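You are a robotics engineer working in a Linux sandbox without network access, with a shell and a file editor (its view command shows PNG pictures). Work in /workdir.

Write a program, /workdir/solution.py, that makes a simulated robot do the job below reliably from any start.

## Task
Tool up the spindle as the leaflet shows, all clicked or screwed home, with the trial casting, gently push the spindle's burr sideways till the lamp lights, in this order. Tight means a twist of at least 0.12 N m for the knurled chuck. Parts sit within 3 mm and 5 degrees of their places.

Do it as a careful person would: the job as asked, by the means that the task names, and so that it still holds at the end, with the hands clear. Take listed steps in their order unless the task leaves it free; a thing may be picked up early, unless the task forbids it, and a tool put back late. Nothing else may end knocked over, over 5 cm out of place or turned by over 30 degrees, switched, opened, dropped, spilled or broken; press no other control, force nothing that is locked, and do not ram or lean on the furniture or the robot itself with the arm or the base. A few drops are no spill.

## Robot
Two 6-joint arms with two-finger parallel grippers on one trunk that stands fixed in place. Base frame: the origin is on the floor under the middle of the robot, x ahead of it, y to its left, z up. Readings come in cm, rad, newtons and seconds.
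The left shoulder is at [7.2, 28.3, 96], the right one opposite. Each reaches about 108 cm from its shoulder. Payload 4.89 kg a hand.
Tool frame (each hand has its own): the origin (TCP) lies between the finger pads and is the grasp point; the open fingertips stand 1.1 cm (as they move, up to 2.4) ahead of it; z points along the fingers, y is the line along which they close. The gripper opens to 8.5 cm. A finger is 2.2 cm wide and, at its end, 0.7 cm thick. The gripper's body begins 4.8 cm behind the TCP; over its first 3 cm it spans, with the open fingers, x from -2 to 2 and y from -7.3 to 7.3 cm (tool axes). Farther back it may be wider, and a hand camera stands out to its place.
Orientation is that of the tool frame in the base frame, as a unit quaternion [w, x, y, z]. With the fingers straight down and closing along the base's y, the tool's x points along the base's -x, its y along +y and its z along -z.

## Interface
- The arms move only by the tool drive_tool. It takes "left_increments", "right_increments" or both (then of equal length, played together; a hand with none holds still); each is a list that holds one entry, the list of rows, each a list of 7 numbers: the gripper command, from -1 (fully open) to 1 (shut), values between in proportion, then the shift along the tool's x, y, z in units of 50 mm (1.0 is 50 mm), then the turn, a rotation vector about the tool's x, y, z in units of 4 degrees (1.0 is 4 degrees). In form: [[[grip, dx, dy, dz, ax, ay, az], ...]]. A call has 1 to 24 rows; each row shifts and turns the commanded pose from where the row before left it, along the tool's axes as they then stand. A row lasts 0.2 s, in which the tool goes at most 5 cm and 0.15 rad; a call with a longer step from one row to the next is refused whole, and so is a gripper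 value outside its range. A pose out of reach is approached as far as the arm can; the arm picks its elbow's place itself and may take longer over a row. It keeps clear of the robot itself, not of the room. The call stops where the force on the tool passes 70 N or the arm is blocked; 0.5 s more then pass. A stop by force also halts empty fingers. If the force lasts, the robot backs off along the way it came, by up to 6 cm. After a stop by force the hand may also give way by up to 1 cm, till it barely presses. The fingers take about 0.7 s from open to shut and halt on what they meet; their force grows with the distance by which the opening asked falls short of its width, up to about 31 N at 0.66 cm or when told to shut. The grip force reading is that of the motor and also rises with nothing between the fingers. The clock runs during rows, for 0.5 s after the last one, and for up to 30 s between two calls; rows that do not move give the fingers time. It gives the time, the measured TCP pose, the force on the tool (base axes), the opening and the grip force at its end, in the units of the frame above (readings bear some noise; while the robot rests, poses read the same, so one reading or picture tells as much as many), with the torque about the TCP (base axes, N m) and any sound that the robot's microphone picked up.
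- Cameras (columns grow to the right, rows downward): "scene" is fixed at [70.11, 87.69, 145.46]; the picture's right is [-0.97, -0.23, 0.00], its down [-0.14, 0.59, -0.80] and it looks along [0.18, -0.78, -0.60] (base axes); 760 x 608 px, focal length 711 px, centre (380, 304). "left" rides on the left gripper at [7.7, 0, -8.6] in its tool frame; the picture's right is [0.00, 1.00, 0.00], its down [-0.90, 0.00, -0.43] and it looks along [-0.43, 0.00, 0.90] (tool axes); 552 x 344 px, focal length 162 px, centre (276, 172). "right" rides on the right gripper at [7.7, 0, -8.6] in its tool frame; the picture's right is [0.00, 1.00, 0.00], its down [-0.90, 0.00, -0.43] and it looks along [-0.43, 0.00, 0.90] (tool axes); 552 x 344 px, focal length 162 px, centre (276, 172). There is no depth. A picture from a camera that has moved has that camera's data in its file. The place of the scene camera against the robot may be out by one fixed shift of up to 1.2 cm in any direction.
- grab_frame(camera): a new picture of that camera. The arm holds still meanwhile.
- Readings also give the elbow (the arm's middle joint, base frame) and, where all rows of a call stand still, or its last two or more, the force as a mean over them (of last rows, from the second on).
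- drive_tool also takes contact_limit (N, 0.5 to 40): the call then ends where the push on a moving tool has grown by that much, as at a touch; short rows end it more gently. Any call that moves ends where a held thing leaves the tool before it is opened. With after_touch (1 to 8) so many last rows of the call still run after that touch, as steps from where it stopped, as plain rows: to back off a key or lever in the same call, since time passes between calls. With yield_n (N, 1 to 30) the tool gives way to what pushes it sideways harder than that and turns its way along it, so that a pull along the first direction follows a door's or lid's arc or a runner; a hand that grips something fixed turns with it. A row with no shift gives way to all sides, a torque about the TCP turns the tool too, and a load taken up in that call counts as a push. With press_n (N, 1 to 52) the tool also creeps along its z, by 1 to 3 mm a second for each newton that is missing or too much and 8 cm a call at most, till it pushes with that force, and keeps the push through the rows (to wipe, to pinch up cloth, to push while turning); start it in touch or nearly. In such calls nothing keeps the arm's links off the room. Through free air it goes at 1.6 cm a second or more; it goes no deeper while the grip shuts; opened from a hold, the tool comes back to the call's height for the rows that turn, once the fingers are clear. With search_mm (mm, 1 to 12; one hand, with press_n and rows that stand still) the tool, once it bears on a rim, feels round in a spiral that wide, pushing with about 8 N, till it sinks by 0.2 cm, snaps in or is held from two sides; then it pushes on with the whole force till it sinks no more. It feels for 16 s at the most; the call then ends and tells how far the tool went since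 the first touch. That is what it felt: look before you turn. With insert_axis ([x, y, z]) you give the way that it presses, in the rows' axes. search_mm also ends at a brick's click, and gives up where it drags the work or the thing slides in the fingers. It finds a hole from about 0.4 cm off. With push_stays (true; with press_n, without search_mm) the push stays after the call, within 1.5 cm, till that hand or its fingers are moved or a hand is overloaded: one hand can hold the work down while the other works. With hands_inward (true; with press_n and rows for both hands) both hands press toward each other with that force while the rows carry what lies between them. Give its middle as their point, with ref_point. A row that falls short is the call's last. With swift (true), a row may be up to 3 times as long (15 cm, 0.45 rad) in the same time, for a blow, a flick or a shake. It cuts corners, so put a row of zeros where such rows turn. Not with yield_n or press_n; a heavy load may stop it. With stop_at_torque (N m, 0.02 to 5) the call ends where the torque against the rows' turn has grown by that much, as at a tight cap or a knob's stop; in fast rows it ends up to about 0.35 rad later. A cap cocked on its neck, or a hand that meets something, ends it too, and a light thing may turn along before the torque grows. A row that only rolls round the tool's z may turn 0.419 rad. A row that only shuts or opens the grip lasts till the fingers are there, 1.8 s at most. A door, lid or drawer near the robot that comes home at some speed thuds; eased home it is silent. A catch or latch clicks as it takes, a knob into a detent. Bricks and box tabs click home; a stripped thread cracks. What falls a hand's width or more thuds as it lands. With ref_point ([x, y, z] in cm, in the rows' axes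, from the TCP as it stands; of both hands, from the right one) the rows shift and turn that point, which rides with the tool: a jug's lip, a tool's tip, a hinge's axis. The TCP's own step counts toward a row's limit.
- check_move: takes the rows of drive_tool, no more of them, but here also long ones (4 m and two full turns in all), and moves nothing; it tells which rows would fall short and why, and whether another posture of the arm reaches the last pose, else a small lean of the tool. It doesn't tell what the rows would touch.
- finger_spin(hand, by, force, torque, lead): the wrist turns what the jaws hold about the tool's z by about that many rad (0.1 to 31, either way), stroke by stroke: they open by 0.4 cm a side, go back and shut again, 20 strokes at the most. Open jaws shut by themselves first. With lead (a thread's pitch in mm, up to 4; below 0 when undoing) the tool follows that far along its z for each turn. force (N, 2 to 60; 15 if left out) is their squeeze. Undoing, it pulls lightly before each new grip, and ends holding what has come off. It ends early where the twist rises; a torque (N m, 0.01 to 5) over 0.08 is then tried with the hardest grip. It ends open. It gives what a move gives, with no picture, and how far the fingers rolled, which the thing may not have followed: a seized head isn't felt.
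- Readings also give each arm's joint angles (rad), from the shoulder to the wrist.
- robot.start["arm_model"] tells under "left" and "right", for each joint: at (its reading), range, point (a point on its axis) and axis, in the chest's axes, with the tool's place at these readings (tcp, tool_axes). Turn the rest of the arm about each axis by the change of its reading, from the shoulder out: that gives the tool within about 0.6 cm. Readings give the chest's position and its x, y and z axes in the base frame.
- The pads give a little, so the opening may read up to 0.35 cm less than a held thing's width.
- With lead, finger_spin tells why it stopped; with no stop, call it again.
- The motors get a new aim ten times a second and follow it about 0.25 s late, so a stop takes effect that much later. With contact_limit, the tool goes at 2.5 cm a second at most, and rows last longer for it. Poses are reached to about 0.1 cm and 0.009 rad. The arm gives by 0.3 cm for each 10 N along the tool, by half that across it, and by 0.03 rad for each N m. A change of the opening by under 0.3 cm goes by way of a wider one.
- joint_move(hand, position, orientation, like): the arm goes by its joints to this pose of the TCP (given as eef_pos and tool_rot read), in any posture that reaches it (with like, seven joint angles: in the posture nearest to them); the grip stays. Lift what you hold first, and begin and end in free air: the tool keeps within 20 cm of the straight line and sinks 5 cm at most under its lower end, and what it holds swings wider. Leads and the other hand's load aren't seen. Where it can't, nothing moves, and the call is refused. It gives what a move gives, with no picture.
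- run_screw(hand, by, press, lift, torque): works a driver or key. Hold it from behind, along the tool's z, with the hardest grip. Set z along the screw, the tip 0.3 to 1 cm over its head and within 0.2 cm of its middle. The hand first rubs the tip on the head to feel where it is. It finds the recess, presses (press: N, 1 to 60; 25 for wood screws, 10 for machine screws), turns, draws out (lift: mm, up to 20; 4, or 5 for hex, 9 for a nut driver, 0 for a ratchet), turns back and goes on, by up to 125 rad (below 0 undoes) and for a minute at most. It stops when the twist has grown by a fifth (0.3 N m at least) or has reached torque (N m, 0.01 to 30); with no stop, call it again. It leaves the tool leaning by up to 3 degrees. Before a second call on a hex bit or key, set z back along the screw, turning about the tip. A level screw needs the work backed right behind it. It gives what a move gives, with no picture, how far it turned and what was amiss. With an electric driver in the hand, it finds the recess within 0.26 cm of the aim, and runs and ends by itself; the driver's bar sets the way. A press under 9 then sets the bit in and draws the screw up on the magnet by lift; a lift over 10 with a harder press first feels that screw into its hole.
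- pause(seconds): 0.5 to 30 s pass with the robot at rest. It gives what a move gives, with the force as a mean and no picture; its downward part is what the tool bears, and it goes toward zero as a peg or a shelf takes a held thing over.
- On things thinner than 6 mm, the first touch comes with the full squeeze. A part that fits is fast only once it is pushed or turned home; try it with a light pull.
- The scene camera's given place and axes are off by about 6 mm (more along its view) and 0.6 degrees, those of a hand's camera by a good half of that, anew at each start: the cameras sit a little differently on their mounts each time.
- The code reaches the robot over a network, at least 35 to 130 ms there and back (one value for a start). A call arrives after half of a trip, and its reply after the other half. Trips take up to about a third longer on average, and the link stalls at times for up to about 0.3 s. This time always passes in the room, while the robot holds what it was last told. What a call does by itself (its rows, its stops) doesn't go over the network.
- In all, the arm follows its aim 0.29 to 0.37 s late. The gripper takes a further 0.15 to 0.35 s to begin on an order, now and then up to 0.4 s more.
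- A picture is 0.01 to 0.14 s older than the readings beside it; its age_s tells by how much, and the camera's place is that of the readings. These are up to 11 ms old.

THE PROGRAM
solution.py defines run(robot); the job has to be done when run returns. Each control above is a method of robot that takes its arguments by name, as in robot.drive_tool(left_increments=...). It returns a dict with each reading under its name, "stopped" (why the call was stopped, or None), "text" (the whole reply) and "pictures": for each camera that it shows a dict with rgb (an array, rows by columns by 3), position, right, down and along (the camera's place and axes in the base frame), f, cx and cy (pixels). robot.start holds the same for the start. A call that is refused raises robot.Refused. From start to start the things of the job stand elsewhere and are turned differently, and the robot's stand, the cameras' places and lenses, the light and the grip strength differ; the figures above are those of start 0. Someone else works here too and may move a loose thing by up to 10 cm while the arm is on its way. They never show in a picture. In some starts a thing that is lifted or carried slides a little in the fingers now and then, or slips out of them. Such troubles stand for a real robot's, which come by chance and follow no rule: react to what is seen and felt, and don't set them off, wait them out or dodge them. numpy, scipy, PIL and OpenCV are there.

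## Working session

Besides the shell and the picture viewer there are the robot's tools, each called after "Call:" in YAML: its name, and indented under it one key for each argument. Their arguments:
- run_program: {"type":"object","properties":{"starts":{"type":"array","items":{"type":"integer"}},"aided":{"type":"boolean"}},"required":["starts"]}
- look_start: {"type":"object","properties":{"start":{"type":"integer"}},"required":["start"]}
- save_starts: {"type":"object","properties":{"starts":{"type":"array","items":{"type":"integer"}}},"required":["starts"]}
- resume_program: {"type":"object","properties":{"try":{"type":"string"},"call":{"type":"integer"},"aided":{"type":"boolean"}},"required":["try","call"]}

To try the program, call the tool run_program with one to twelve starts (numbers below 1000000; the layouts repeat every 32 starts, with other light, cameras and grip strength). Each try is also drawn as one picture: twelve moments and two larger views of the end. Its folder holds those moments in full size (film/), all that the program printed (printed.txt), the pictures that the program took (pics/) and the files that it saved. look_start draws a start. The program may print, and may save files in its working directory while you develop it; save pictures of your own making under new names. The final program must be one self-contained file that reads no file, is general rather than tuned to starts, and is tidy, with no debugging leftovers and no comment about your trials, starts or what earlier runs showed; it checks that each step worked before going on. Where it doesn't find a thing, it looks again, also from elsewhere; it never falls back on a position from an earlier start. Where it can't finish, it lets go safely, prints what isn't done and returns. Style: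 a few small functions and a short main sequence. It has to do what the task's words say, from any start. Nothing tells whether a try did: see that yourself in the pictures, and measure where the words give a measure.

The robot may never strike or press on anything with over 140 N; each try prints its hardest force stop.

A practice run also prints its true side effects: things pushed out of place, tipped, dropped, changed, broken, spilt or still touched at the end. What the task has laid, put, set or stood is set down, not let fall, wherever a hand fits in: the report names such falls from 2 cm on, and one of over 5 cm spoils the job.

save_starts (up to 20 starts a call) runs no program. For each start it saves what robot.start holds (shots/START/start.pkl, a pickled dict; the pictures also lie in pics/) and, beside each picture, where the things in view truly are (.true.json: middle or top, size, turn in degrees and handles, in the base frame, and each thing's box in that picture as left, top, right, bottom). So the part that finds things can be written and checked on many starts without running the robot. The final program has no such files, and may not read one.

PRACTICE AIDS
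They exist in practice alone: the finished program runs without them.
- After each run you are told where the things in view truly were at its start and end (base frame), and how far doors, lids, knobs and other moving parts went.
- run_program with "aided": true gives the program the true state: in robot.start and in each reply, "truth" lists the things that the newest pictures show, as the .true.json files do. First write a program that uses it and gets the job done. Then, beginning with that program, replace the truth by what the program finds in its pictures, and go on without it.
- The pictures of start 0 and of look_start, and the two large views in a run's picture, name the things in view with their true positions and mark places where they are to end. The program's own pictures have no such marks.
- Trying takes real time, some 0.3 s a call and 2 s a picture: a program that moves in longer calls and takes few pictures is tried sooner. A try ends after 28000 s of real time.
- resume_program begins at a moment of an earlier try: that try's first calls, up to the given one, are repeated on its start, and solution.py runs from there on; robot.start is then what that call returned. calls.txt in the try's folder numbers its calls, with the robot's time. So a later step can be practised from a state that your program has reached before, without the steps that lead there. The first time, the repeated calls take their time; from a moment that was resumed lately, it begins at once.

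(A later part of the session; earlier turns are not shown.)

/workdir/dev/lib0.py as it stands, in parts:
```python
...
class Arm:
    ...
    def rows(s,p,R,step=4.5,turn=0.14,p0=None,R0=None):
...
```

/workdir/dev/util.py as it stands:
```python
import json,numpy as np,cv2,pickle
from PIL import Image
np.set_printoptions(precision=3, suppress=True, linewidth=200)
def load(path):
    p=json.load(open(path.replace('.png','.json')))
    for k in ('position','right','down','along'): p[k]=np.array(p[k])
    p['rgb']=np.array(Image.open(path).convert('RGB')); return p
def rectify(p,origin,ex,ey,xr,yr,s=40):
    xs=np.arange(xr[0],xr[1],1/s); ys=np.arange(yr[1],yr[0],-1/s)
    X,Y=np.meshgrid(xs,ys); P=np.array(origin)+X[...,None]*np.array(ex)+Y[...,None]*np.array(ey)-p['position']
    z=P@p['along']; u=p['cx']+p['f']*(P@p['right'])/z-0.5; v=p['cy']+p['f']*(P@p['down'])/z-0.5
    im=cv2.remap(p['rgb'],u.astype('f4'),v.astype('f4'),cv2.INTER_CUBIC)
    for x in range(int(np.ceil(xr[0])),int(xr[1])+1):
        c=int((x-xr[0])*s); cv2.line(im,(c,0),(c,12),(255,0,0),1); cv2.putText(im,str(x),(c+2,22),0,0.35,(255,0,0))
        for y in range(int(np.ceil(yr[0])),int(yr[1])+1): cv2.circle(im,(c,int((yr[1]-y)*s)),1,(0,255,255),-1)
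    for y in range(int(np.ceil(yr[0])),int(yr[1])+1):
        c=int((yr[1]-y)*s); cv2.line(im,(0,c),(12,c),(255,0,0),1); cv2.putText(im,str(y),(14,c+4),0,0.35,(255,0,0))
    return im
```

View /workdir/dev/v.png

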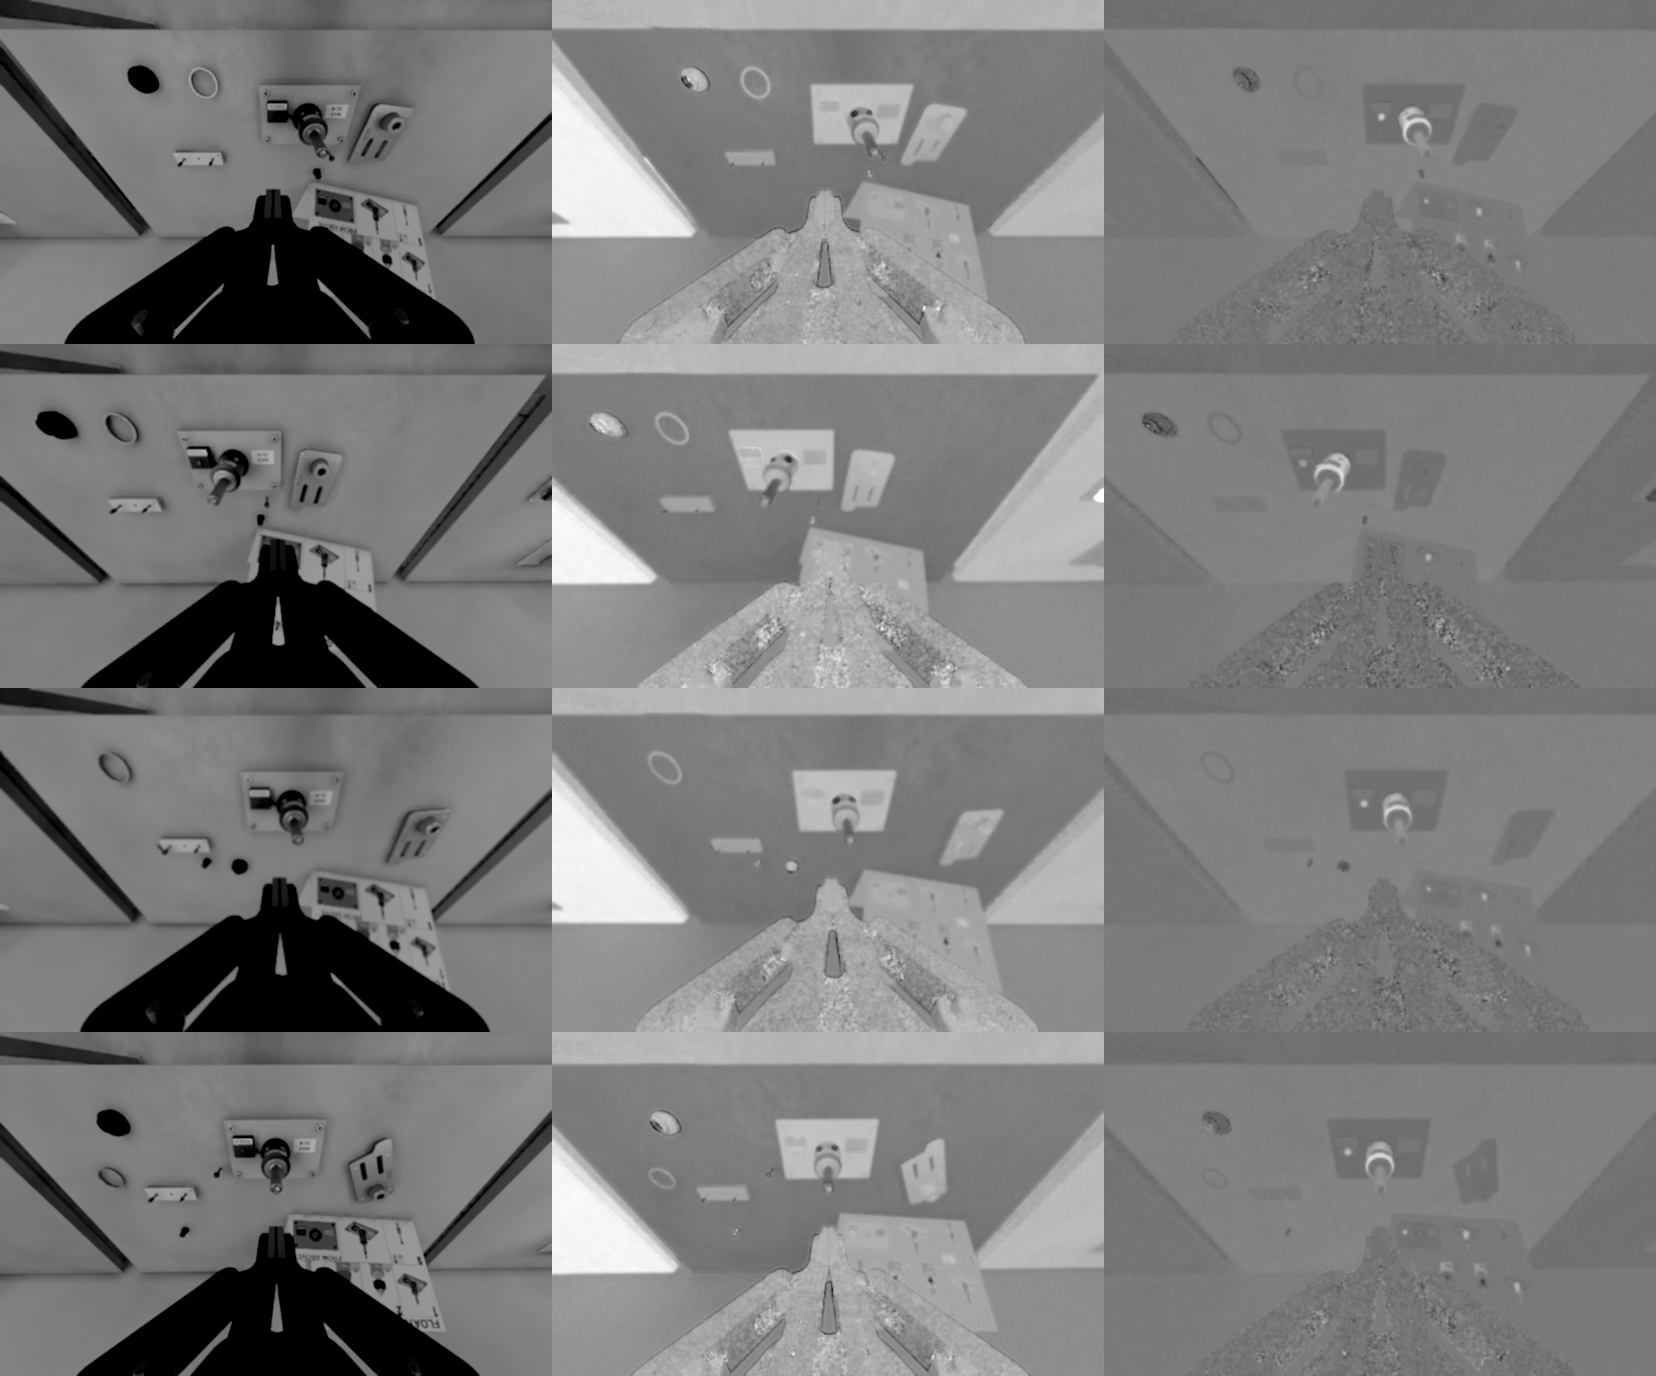

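```bash
cd /workdir; python3 - <<'E'
import sys; sys.path.insert(0,'dev')
from util import *
import glob
# rectified close views of casting, spindle and block from earlier pictures
fs=sorted(glob.glob('runs/013_start1/pics/*left.png'))
for f in fs[:12]:
    p=load(f); print(f,p['position'],p['along'])
p=load('shots/4/pics/000_scene.png'); print(p['position'])
import json
T={t['name']:t for t in json.load(open('shots/4/pics/000_scene.true.json'))['things']}
ims=[]
for n,z in (('trial casting',75.5),('test spindle',75.2)):
    t=T[n]; a=np.radians(t['yaw']); ex=np.array([np.cos(a),np.sin(a),0]); ey=np.array([-np.sin(a),np.cos(a),0])
    ims.append(rectify(p,[t['centre'][0],t['centre'][1],z],ex,ey,(-13,13),(-9,9),32))
t=T['test spindle']
ims.append(rectify(p,[t['centre'][0]+11.5,t['centre'][1]-29,76],ex,ey,(-13,13),(-9,9),32))
p=load('runs/008_start1/pics/133_right.png')
ims.append(rectify(p,[86.5,-21,75.9],ex,ey,(-13,13),(-9,9),32))
Image.fromarray(np.vstack([np.hstack(ims[:2]),np.hstack(ims[2:])])).save('dev/v.png')
E
grep -h -o '{"name": "[a-z]* burr[^}]*}' shots/1/pics/*.true.json | head -4
```

```text
runs/013_start1/pics/228_left.png [72.87 27.26 99.71] [ 0.005 -0.333 -0.943]
runs/013_start1/pics/230_left.png [73.18 40.48 90.53] [-0.    -0.571 -0.821]
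runs/013_start1/pics/234_left.png [61.21 26.69 93.42] [ 0.434  0.007 -0.901]
runs/013_start1/pics/237_left.png [61.36 26.68 88.54] [ 0.43   0.003 -0.903]
runs/013_start1/pics/243_left.png [61.38 26.68 89.23] [ 0.432 -0.    -0.902]
runs/013_start1/pics/248_left.png [ 67.35  14.8  109.  ] [ 0.431 -0.    -0.902]
runs/013_start1/pics/288_left.png [ 67.43  13.75 109.02] [ 0.432  0.006 -0.902]
[ 58.6    1.07 182.89]
{"name": "round burr", "centre": [74.2, -25.1, 76.4], "size": [1.6, 1.6, 4.8], "yaw": -161.0, "tilt": 0, "foot_top_z": [74.0, 78.7], "box": [129, 190, 142, 199]}
{"name": "barrel burr", "centre": [86.5, -25.0, 76.8], "size": [1.0, 1.0, 4.8], "yaw": -90.0, "tilt": 0, "foot_top_z": [74.4, 79.2]}
{"name": "tapered burr", "centre": [86.5, -17.0, 76.9], "size": [1.1, 1.1, 5.0], "yaw": -90.0, "tilt": 0, "foot_top_z": [74.4, 79.4]}
{"name": "round burr", "centre": [74.2, -25.1, 76.4], "size": [1.6, 1.6, 4.8], "yaw": -161.0, "tilt": 0, "foot_top_z": [74.0, 78.7], "box": [332, 152, 341, 162]}
```

View /workdir/dev/v.png

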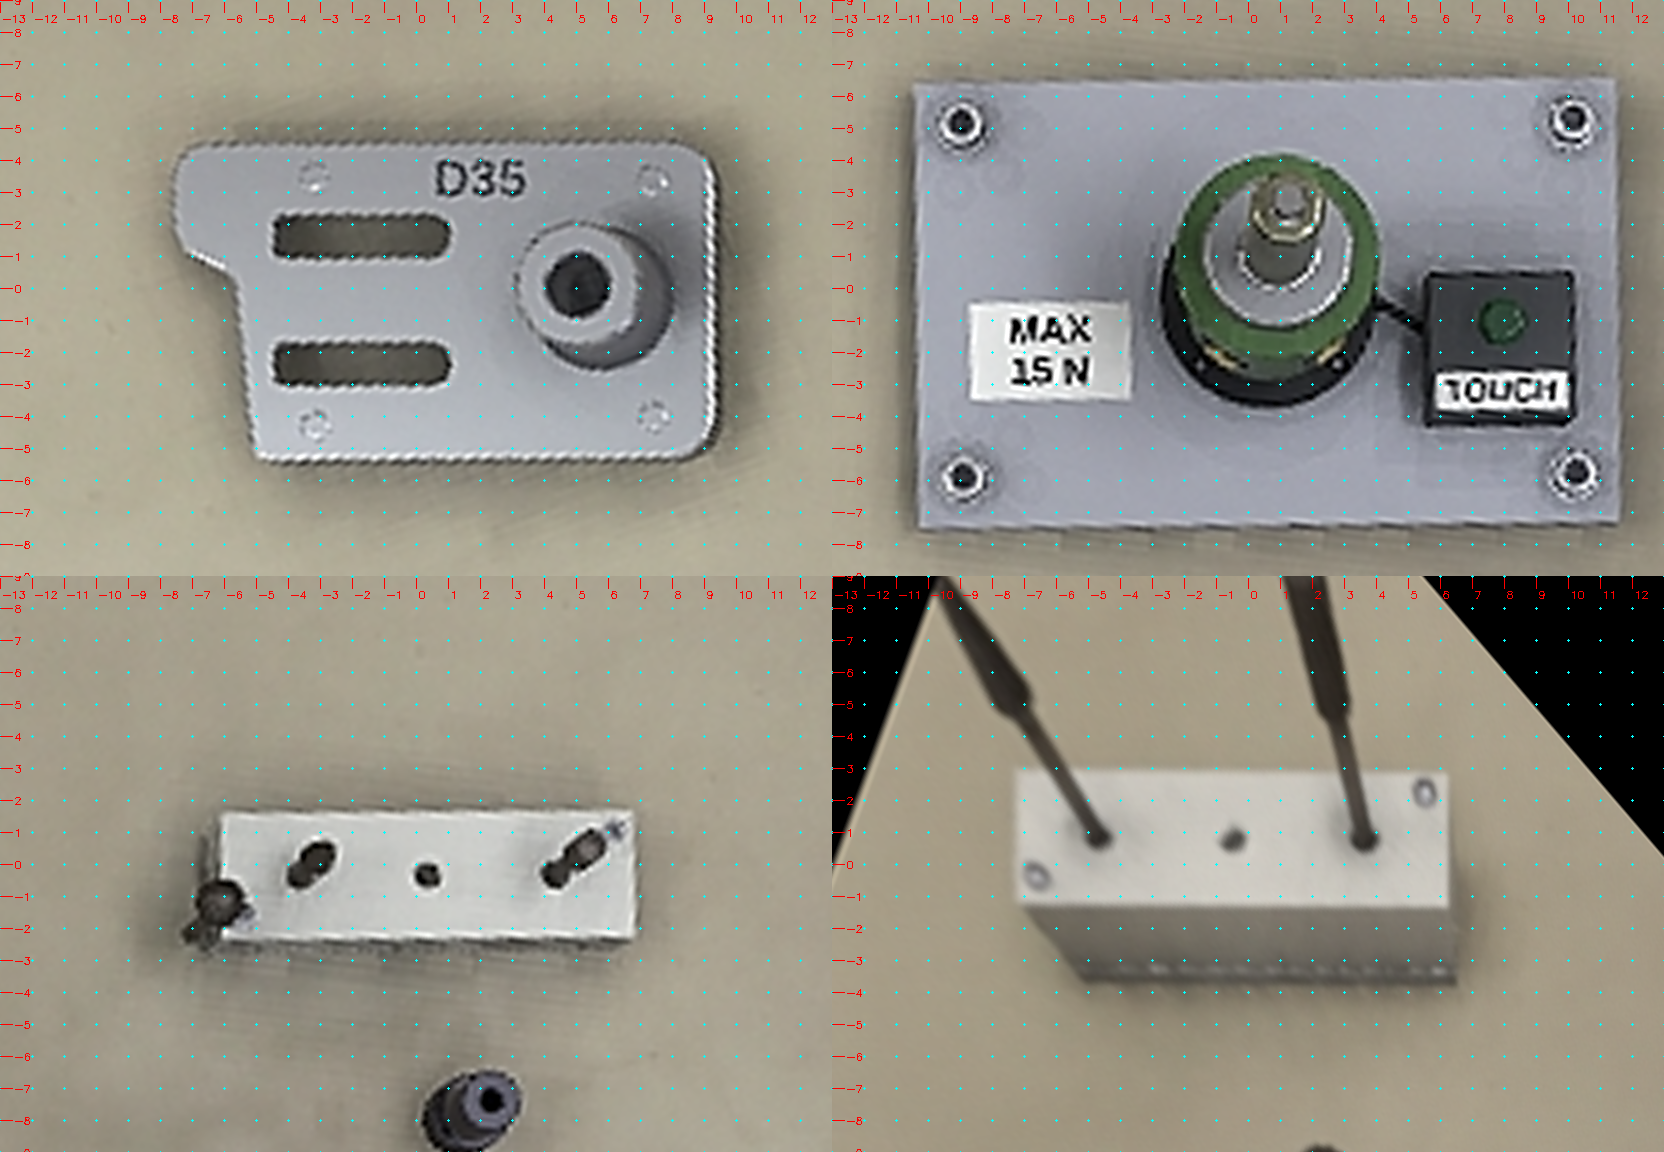

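```bash
cd /workdir; rm src/*; cat > src/a_base.py <<'E'
"""Tool up the floating spindle (boot, ring, chuck, burr) and try it with the casting.

Lengths are in cm, forces in N, headings and tilts in degrees.
"""
from collections import namedtuple
from itertools import product

import cv2
import numpy as np
from scipy import ndimage
from scipy.optimize import least_squares
from scipy.spatial.transform import Rotation

UP = np.array([0.0, 0.0, 1.0])
BENCH_TOP = 74.0


class Trouble(Exception):
    """A step did not work."""


# ---------------------------------------------------------------- geometry

def unit(v):
    return v / np.linalg.norm(v, axis=-1, keepdims=True)


def level(heading):
    """The horizontal unit vector with this heading."""
    h = np.radians(heading)
    return np.stack([np.cos(h), np.sin(h), 0 * h], axis=-1)


def bearing(v):
    return np.degrees(np.arctan2(v[1], v[0]))


def wrap(angle):
    return (angle + 180) % 360 - 180


def turned(rotvec):
    return Rotation.from_rotvec(rotvec).as_matrix()


class Frame(namedtuple("Frame", "p axes")):
    """Where a thing is: its origin, and its axes as columns."""

    def at(self, local):
        return self.p + np.asarray(local) @ self.axes.T

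    def local(self, points):
        return (points - self.p) @ self.axes

    def carry(self, inner):
        return Frame(self.at(inner.p), self.axes @ inner.axes)

    def relative(self, outer):
        return Frame(self.local(outer.p), self.axes.T @ outer.axes)

    def nudged(self, step):
        """Shifted along and turned about its own axes."""
        return self.carry(Frame(step[:3], turned(step[3:6])))


def standing(p, heading=0.0):
    return Frame(np.asarray(p, float), turned(np.radians(heading) * UP))


class Pose(namedtuple("Pose", "p heading tilt")):
    """A pose of the TCP with level jaws: the camera is on the heading's side, and the fingers lean that way."""

    @property
    def frame(self):
        (ch, ct), (sh, st) = np.cos(np.radians(self[1:])), np.sin(np.radians(self[1:]))
        return Frame(self.p, np.array([[ch * ct, sh, ch * st], [sh * ct, -ch, sh * st], [st, 0, -ct]]))

    def shifted(self, by):
        return self._replace(p=self.p + by)

    def at_height(self, z):
        return self.shifted((z - self.p[2]) * UP)


def line(start, goal, long_way=False, step=4.0):
    """The poses from start to goal, each one row from the last."""
    turn, lean = wrap(goal.heading - start.heading), goal.tilt - start.tilt
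    turn -= np.copysign(360, turn) * long_way
    count = int(max(np.linalg.norm(goal.p - start.p) / step, np.hypot(turn, lean) / 7.5)) + 1
    return [Pose(start.p + s * (goal.p - start.p), start.heading + s * turn, start.tilt + s * lean)
            for s in np.arange(1, count + 1) / count]


# ---------------------------------------------------------------- shapes

# Each thing as rounded prisms over its foot: x, y, half length, half width, radius, bottom, top.
BULK = {name: np.array(prisms) for name, prisms in {
    "spindle": [(0, 0, 11, 7, 0, 0, 1.9), (7.3, -1.7, 2.4, 2.4, 0, 0, 3.6), (0, 0, 0, 0, 3.5, 0, 10.9),
                (0, 0, 0, 0, 0.9, 0, 18.8)],
    "leaflet": [(0, 0, 9.7, 21, 0, 0, 3.0)] + [(2 * k, 0, 9.7 - 0.2 * k, 21, 0, 0, 3 + 4.7 * k) for k in range(0)],
    "casting": [(0, 0, 7.5, 4, 1, 0, 1.6), (5, 0, 0, 0, 2.2, 0, 4.6)],
    "block": [(0, 0, 6.5, 2, 0, 0, 2.3), (-4, 0, 0, 0, 0.6, 0, 5.4), (4, 0, 0, 0, 0.6, 0, 5.4)],
    "boot": [(0, 0, 0, 0, 2.6, 0, 1.8), (0, 0, 0, 0, 2.0, 0, 3.2)],
    "ring": [(0, 0, 0, 0, 2.95, 0, 1.1)],
    "chuck": [(0, 0, 0, 0, 1.2, 0, 3.2)],
    "burr": [(0, 0, 0, 0, 0.3, 0, 3.2), (0, 0, 0, 0, 0.8, 3.2, 4.75)],
}.items()}
BULK["leaflet"] = np.array([(0.62 * k, 0, 9.7 - 0.62 * k, 21, 0, 0, 2.65 * (k + 1)) for k in range(10)])


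def distance(prisms, points):
    """From points to the nearest of the prisms."""
    points = points[..., None, :]
    side = np.linalg.norm(np.maximum(np.abs(points[..., :2] - prisms[:, :2]) - prisms[:, 2:4], 0), axis=-1)
    over = np.maximum(points[..., 2] - prisms[:, 6], prisms[:, 5] - points[..., 2])
    return np.hypot(np.maximum(side - prisms[:, 4], 0), np.maximum(over, 0)).min(axis=-1)


def corners(prism):
    x, y, length, width, radius, *heights = prism
    around = level(np.arange(15, 360, 30))
    outline = [x, y, 0] + np.sign(around) * [length, width, 0] + around * radius
    return np.vstack([outline + z * UP for z in heights])


def finger_reach(opening):
    """How far the fingertips stand ahead of the TCP."""
    return np.sqrt(5.7 ** 2 - (opening / 2 - 0.63) ** 2) - 3.3


def finger_prisms(opening):
    """The fingers and their links in the tool's frame."""
    half, tip = opening / 2, finger_reach(opening)
    one = np.array([(0, half + 0.4, 1.1, 0.4, 0, tip - 2, tip), (0, half + 0.7, 1.1, 0.7, 0, tip - 4, tip - 2),
                    (0, half + 1.2, 1.5, 1.5, 0, tip - 6.2, tip - 4), (0, 0.5 * half + 2.5, 1.9, 2.6, 0, -8, tip - 6.2)])
    return np.vstack([one, one * [1, -1, 1, 1, 1, 1, 1], (0, 0, 2, 3.4, 0, -8, -4.8)])
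E
cat > src/b_arm.py <<'E'


# ---------------------------------------------------------------- the arms

class Arm:
    """One arm: its latest readings, its reach and its basic moves."""

    UPPER, FORE, OFFSET, WRIST, HAND = 42.5, 39.2, 13.4, 10.0, 24.2
    ROLL_LIMIT = 168

    def __init__(self, robot, side):
        self.robot, self.side, self.grip, self.heard = robot, side, 1.0, ""
        self.inward = 1 if side == "right" else -1
        self.base = np.add(robot.start["chest position"], robot.start["arm_model"][side]["point"][0])
        self.rest = Pose(np.array([48.0, -50.0 * self.inward, 112.0]), 180, 0)
        self.mount, self.bench_colour = np.zeros(6), None
        self.read(robot.start)

    def read(self, reply):
        w, x, y, z = reply[self.side + "_tool_rot"]
        self.frame = Frame(np.array(reply[self.side + "_eef_pos"]), Rotation.from_quat([x, y, z, w]).as_matrix())
        self.force = np.array(reply[self.side + "_ft_force"])
        self.opening = reply[self.side + "_grip_width"]
        self.stopped, self.text = reply["stopped"], reply["text"]
        self.heard += " ".join(line for line in self.text.splitlines() if line.startswith("heard"))

    @property
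    def pose(self):
        p, axes = self.frame
        heading = bearing(np.cross(UP, axes[:, 1]))
        return Pose(p, heading, np.degrees(np.arctan2(axes[:, 2] @ level(heading), -axes[2, 2])))

    def links(self, tool):
        """The elbow, the forearm's end and the wrist's two joints; None if the tool's frame is out of reach."""
        x, _, z = tool.axes.T
        outer = tool.p - self.HAND * z
        reach = outer - self.base
        swing = bearing(reach) - self.inward * np.degrees(np.arcsin(self.OFFSET / np.hypot(*reach[:2])))
        across = level(swing + 90)
        link = unit(np.cross(z, across))
        inner = outer - self.WRIST * link
        end = inner - self.inward * self.OFFSET * across
        span = np.linalg.norm(end - self.base)
        roll = np.degrees(np.arccos(np.clip(-link @ x, -1, 1)))
        if abs(z @ across) > 0.9 or not 30 < span < self.UPPER + self.FORE - 0.8 or roll > self.ROLL_LIMIT:
            return None
        along = (self.UPPER ** 2 - self.FORE ** 2 + span ** 2) / (2 * span)
        way = (end - self.base) / span
        return self.base + along * way + np.sqrt(self.UPPER ** 2 - along ** 2) * np.cross(way, across), end, inner, outer

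    def call(self, control, **arguments):
        self.read(getattr(self.robot, control)(**arguments))

    def drive(self, rows, **how):
        for first in range(0, len(rows), 24):
            self.call("drive_tool", **{self.side + "_increments": [rows[first:first + 24]]}, **how)
            if self.stopped:
                break

    def follow(self, poses, **how):
        frames = [self.frame] + [pose.frame for pose in poses]
        steps = [a.relative(b) for a, b in zip(frames, frames[1:])]
        self.drive([np.r_[self.grip, p / 5, Rotation.from_matrix(axes).as_rotvec(degrees=True) / 4].tolist()
                    for p, axes in steps], **how)

    def hold_still(self, rows=1, **how):
        self.drive([[self.grip] + [0.0] * 6] * rows, **how)

    def jaws(self, opening):
        self.grip = float(np.clip(1 - opening / 4.25, -1, 1))
        self.hold_still()

    def settle(self, pose):
        """A short and exact move through free air."""
        x, y, z, w = Rotation.from_matrix(pose.frame.axes).as_quat().tolist()
        self.call("joint_move", hand=self.side, position=pose.p.tolist(), orientation=[w, x, y, z])

    def look(self):
        return View(self, self.robot.grab_frame(camera=self.side)["pictures"][self.side])
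E
cat > src/c_view.py <<'E'


# ---------------------------------------------------------------- pictures

def sample(image, pixels):
    flat = pixels.reshape(-1, pixels.shape[-2], 2).astype(np.float32)
    return cv2.remap(image, flat, None, cv2.INTER_LINEAR).reshape(pixels.shape[:-1] + image.shape[2:])


class View:
    """A picture from a hand's camera, with its colours taken relative to the bench top's."""

    def __init__(self, arm, picture):
        self.arm, self.tool, self.opening = arm, arm.frame, arm.opening
        self.given = Frame(np.array(picture["position"]), np.column_stack([picture[k] for k in ("right", "down", "along")]))
        self.f, self.centre = picture["f"], np.array([picture["cx"], picture["cy"]]) - 0.5
        self.rgb = picture["rgb"].astype(np.float32) + 4
        self.free = np.ones(self.rgb.shape[:2], np.float32)
        self.hide(finger_prisms(self.opening), self.tool, 3)
        if arm.bench_colour is None:
            pixels = self.project(grid([70, -40], [110, 45], 1.0))
            arm.bench_colour = np.median(sample(self.rgb, pixels)[sample(self.free, pixels) > 0.9], axis=0)
        self.rgb /= arm.bench_colour
        red, green, blue = np.log(cv2.GaussianBlur(self.rgb, (0, 0), 0.6)).transpose(2, 0, 1)
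        self.dark = np.clip(-(red + green + blue) / 3 - 0.15, 0, 1)
        self.cool = np.clip((blue - red) / 0.3, 0, 1)
        self.green = np.clip((green - (red + blue) / 2) / 0.3, 0, 1)

    @property
    def camera(self):
        return self.given.nudged(self.arm.mount)

    def project(self, points):
        local = self.camera.local(points)
        return self.centre + self.f * local[..., :2] / np.maximum(local[..., 2:], 0.5)

    def hide(self, prisms, frame, margin):
        """Leave out the pixels that these prisms cover."""
        for prism in prisms:
            hull = cv2.convexHull(self.project(frame.at(corners(prism))).round().astype(np.int32))
            cv2.fillConvexPoly(self.free, hull, 0)
            cv2.polylines(self.free, [hull], True, 0, 2 * margin)


def grid(low, high, cell):
    x, y = np.meshgrid(*(np.arange(a, b, cell) for a, b in zip(low, high)), indexing="ij")
    return np.dstack([x, y, np.full_like(x, BENCH_TOP)])
E
cat > dev/off.py <<'E'
"offline helpers: fake arms and views from saved pictures"
import sys,glob,json,types,pickle,time
sys.path.insert(0,'/workdir/dev')
import numpy as np,cv2
from util import load,Image
def lib(parts='abcd'):
    code=''.join(open(f).read() for f in sorted(glob.glob('/workdir/src/*.py')) if f.split('/')[-1][0] in parts)
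    m=types.ModuleType('S'); exec(compile(code,'S','exec'),m.__dict__); return m
NOM=None
def views_of(S,files,opening=0.0,arms=None):
    st=pickle.load(open('/workdir/shots/0/start.pkl','rb'))
    rob=types.SimpleNamespace(start=st)
    if arms is None: arms={s:S.Arm(rob,s) for s in('left','right')}
    out=[]
    for f in files:
        side=f.split('_')[-1][:-4]; a=arms[side]; p=load(f)
        a0=S.Arm(rob,side); q=st['pictures'][side]
        lens=a0.frame.relative(S.Frame(np.array(q['position']),np.column_stack([q[k] for k in('right','down','along')])))
        cam=S.Frame(p['position'],np.column_stack([p[k] for k in('right','down','along')]))
        a.frame=cam.carry(lens.relative(S.Frame(np.zeros(3),np.eye(3)))); a.opening=opening
        v=S.View(a,p); v.file=f; v.raw=p['rgb']; out.append(v)
    return out,arms
def truth(start):
    T={}
    for f in glob.glob(f'/workdir/shots/{start%32}/pics/*.true.json'):
        for t in json.load(open(f))['things']: T[t['name']]=t
    return T
E
python3 - <<'E'
import sys; sys.path.insert(0,'dev')
from off import *
S=lib()
ims=[]
for f,w in [('runs/018_start0/pics/008_right.png',0),('runs/018_start0/pics/014_left.png',0),('runs/008_start1/pics/091_right.png',7.3),('runs/008_start1/pics/096_right.png',5.8),('runs/008_start1/pics/137_right.png',2.37),('shots/0/pics/000_left.png',8.5)]:
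    (v,),_=views_of(S,[f],w); im=v.raw.copy(); im[v.free<.5]=im[v.free<.5]*0.6+[90,0,0]; ims.append(im)
Image.fromarray(np.vstack([np.hstack(ims[:3]),np.hstack(ims[3:])])).save('dev/v.png')
E
```

```text
(no output)
```

View /workdir/dev/v.png

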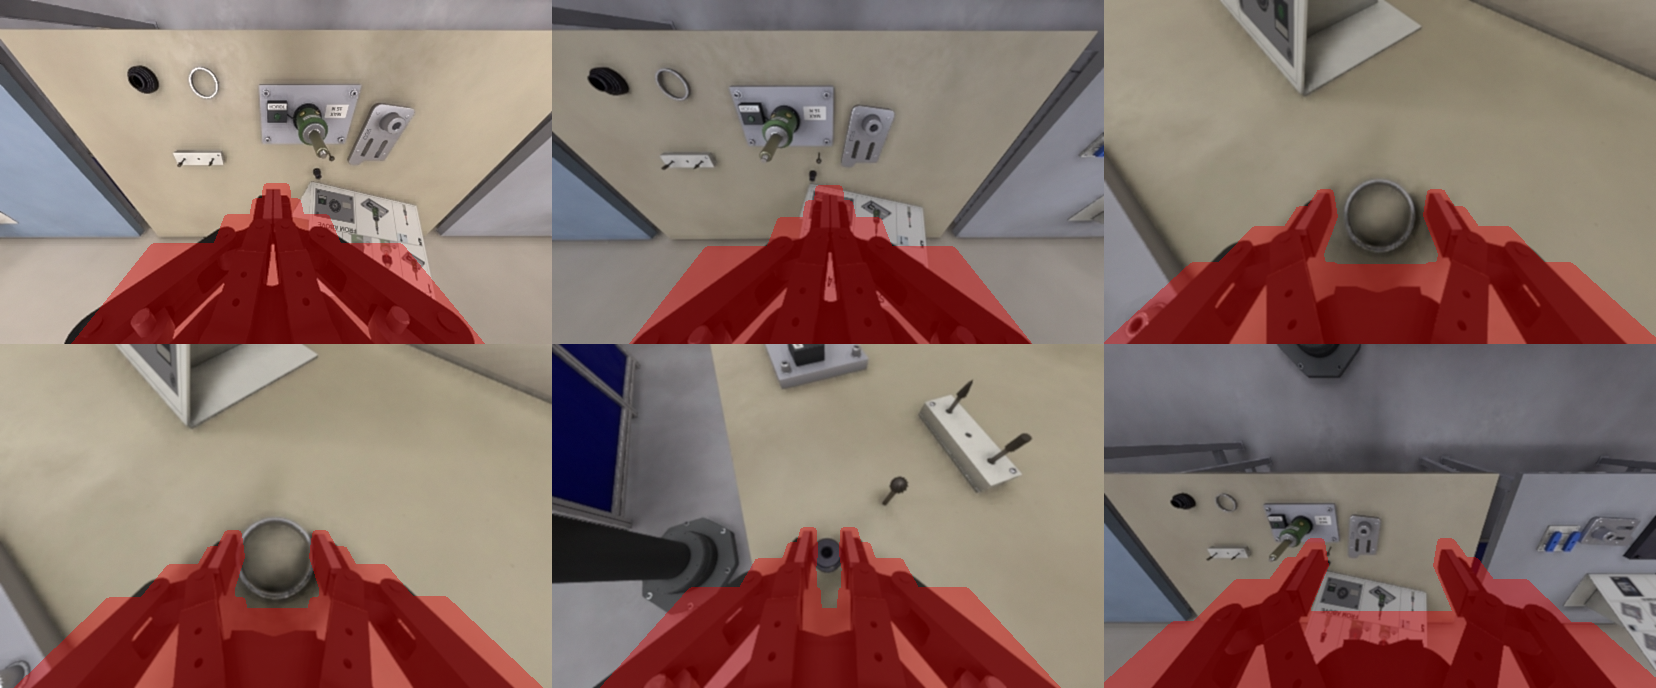

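```bash
cd /workdir; python3 - <<'E'
import re
s=open('src/a_base.py').read()
a=s.index('    one = np.array([(0, half + 0.4')
s=s[:a]+'''    one = np.array([(0, half + 0.4, 1.1, 0.4, 0, tip - 1.5, tip), (0, half + 0.9, 1.1, 0.9, 0, tip - 4, tip - 1.5),
                    (0, half + 1.4, 1.5, 1.7, 0, tip - 6.2, tip - 4), (0, 0.5 * half + 2.9, 1.9, 3, 0, -8.5, tip - 6.2)])
    return np.vstack([one, one * [1, -1, 1, 1, 1, 1, 1], (0, 0, 2, 3.4, 0, -8.5, -5.6)])
'''
s=s.replace('''    "leaflet": [(0, 0, 9.7, 21, 0, 0, 3.0)] + [(2 * k, 0, 9.7 - 0.2 * k, 21, 0, 0, 3 + 4.7 * k) for k in range(0)],
''','''    "leaflet": [(0.62 * k, 0, 9.7 - 0.62 * k, 21, 0, 0, 2.65 * (k + 1)) for k in range(10)],
''').replace('''BULK["leaflet"] = np.array([(0.62 * k, 0, 9.7 - 0.62 * k, 21, 0, 0, 2.65 * (k + 1)) for k in range(10)])
''','')
open('src/a_base.py','w').write(s)
E
cat > src/d_find.py <<'E'


# ---------------------------------------------------------------- finding things on the bench

CELL = 0.25
MAP = grid([56, -64], [126, 70], CELL)


def blend(views, feature, points):
    """A colour feature at these points, over all views that show them; near and steep views count most."""
    total, weight = 0, 1e-3
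    for view in views:
        pixels, way = view.project(points), view.camera.p - points
        share = sample(view.free, pixels) * (25 * way[..., 2] / (way ** 2).sum(axis=-1)) ** 2
        total, weight = total + share * sample(getattr(view, feature), pixels), weight + share
    return total / weight


def bench_area(views):
    """The cells of the map that lie on the bench top."""
    labels, _ = ndimage.label(ndimage.binary_erosion(blend(views, "cool", MAP) < 0.15, iterations=4))
    cells = np.argwhere(labels == np.bincount(labels[labels > 0]).argmax())[:, ::-1].astype(np.int32)
    return cv2.fillConvexPoly(np.zeros(MAP.shape[:2], np.uint8), cv2.convexHull(cells), 1) > 0


def best_match(layer, area, prisms, headings, rim):
    """The score and frame at which these prisms stand out most from a rim around them."""
    size = np.hypot(*(np.abs(prisms[:, :2]) + prisms[:, 2:4]).max(axis=0)) + prisms[:, 4].max() + rim
    half = np.ceil(size / CELL) * CELL
    patch, best = grid([-half] * 2, [half + CELL / 2] * 2, CELL) * [1, 1, 0], (-np.inf, None)
    for heading in headings:
        away = distance(prisms * [1, 1, 1, 1, 1, 0, 0], standing([0, 0, 0], heading).local(patch))
        inside, around = away == 0, (away > 0) & (away < rim)
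        score = cv2.filter2D(layer, -1, inside / inside.sum() - around / around.sum()) * area
        cell = np.unravel_index(score.argmax(), score.shape)
        best = max(best, (score[cell], standing(MAP[cell], heading)), key=lambda match: match[0])
    return best
E
cat > dev/t1.py <<'E'
from off import *
S=lib()
ims=[]
for st in range(4):
    V,_=views_of(S,sorted(glob.glob(f'runs/018_start{st}/pics/0*[1-9]_*.png')))
    t=time.time()
    area=S.bench_area(V)
    cool=S.blend(V,'cool',S.MAP+1.2*S.UP); green=S.blend(V,'green',S.MAP+7*S.UP); dark=S.blend(V,'dark',S.MAP+2*S.UP)
    ims.append(np.hstack([cool*(0.5+0.5*area),green,dark])[::-1])
    print(time.time()-t)
    for n,h,prisms,rim in [('spindle',range(0,180,4),S.BULK['spindle'][:1],2),('leaflet',range(-48,49,4),S.BULK['leaflet'][:1],3)]:
        sc,f=S.best_match(np.minimum(cool,0.5) if n=='leaflet' else cool,area,prisms,h,rim); print(st,n,sc,f.p,S.bearing(f.axes[:,0]),time.time()-t)
cv2.imwrite('dev/v.png',(np.vstack(ims)*255).astype('u1'))
E
python3 dev/t1.py
```

```text
0.7007060050964355
0 spindle 0.520851841682676 [80.25  7.75 74.  ] 92.0 1.5920047760009766
0 leaflet 0.27947858948971255 [82.5  15.25 74.  ] -15.999999999999996 2.3013205528259277
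0.6044943332672119
1 spindle 0.5413870248100101 [74.75  7.75 74.  ] 88.0 1.5288920402526855
1 leaflet 0.28718076999414155 [73.25 17.25 74.  ] 0.0 2.020085096359253
0.7020845413208008
2 spindle 0.5117574189622411 [80.    3.25 74.  ] 92.0 1.4623010158538818
2 leaflet 0.24726223044466178 [114.25  28.75  74.  ] -12.0 2.1129937171936035
0.5894830226898193
3 spindle 0.493893708459033 [80.25 -2.   74.  ] 88.0 1.2714297771453857
3 leaflet 0.2248362661452208 [111.25  21.    74.  ] -4.0 1.9475083351135254
```

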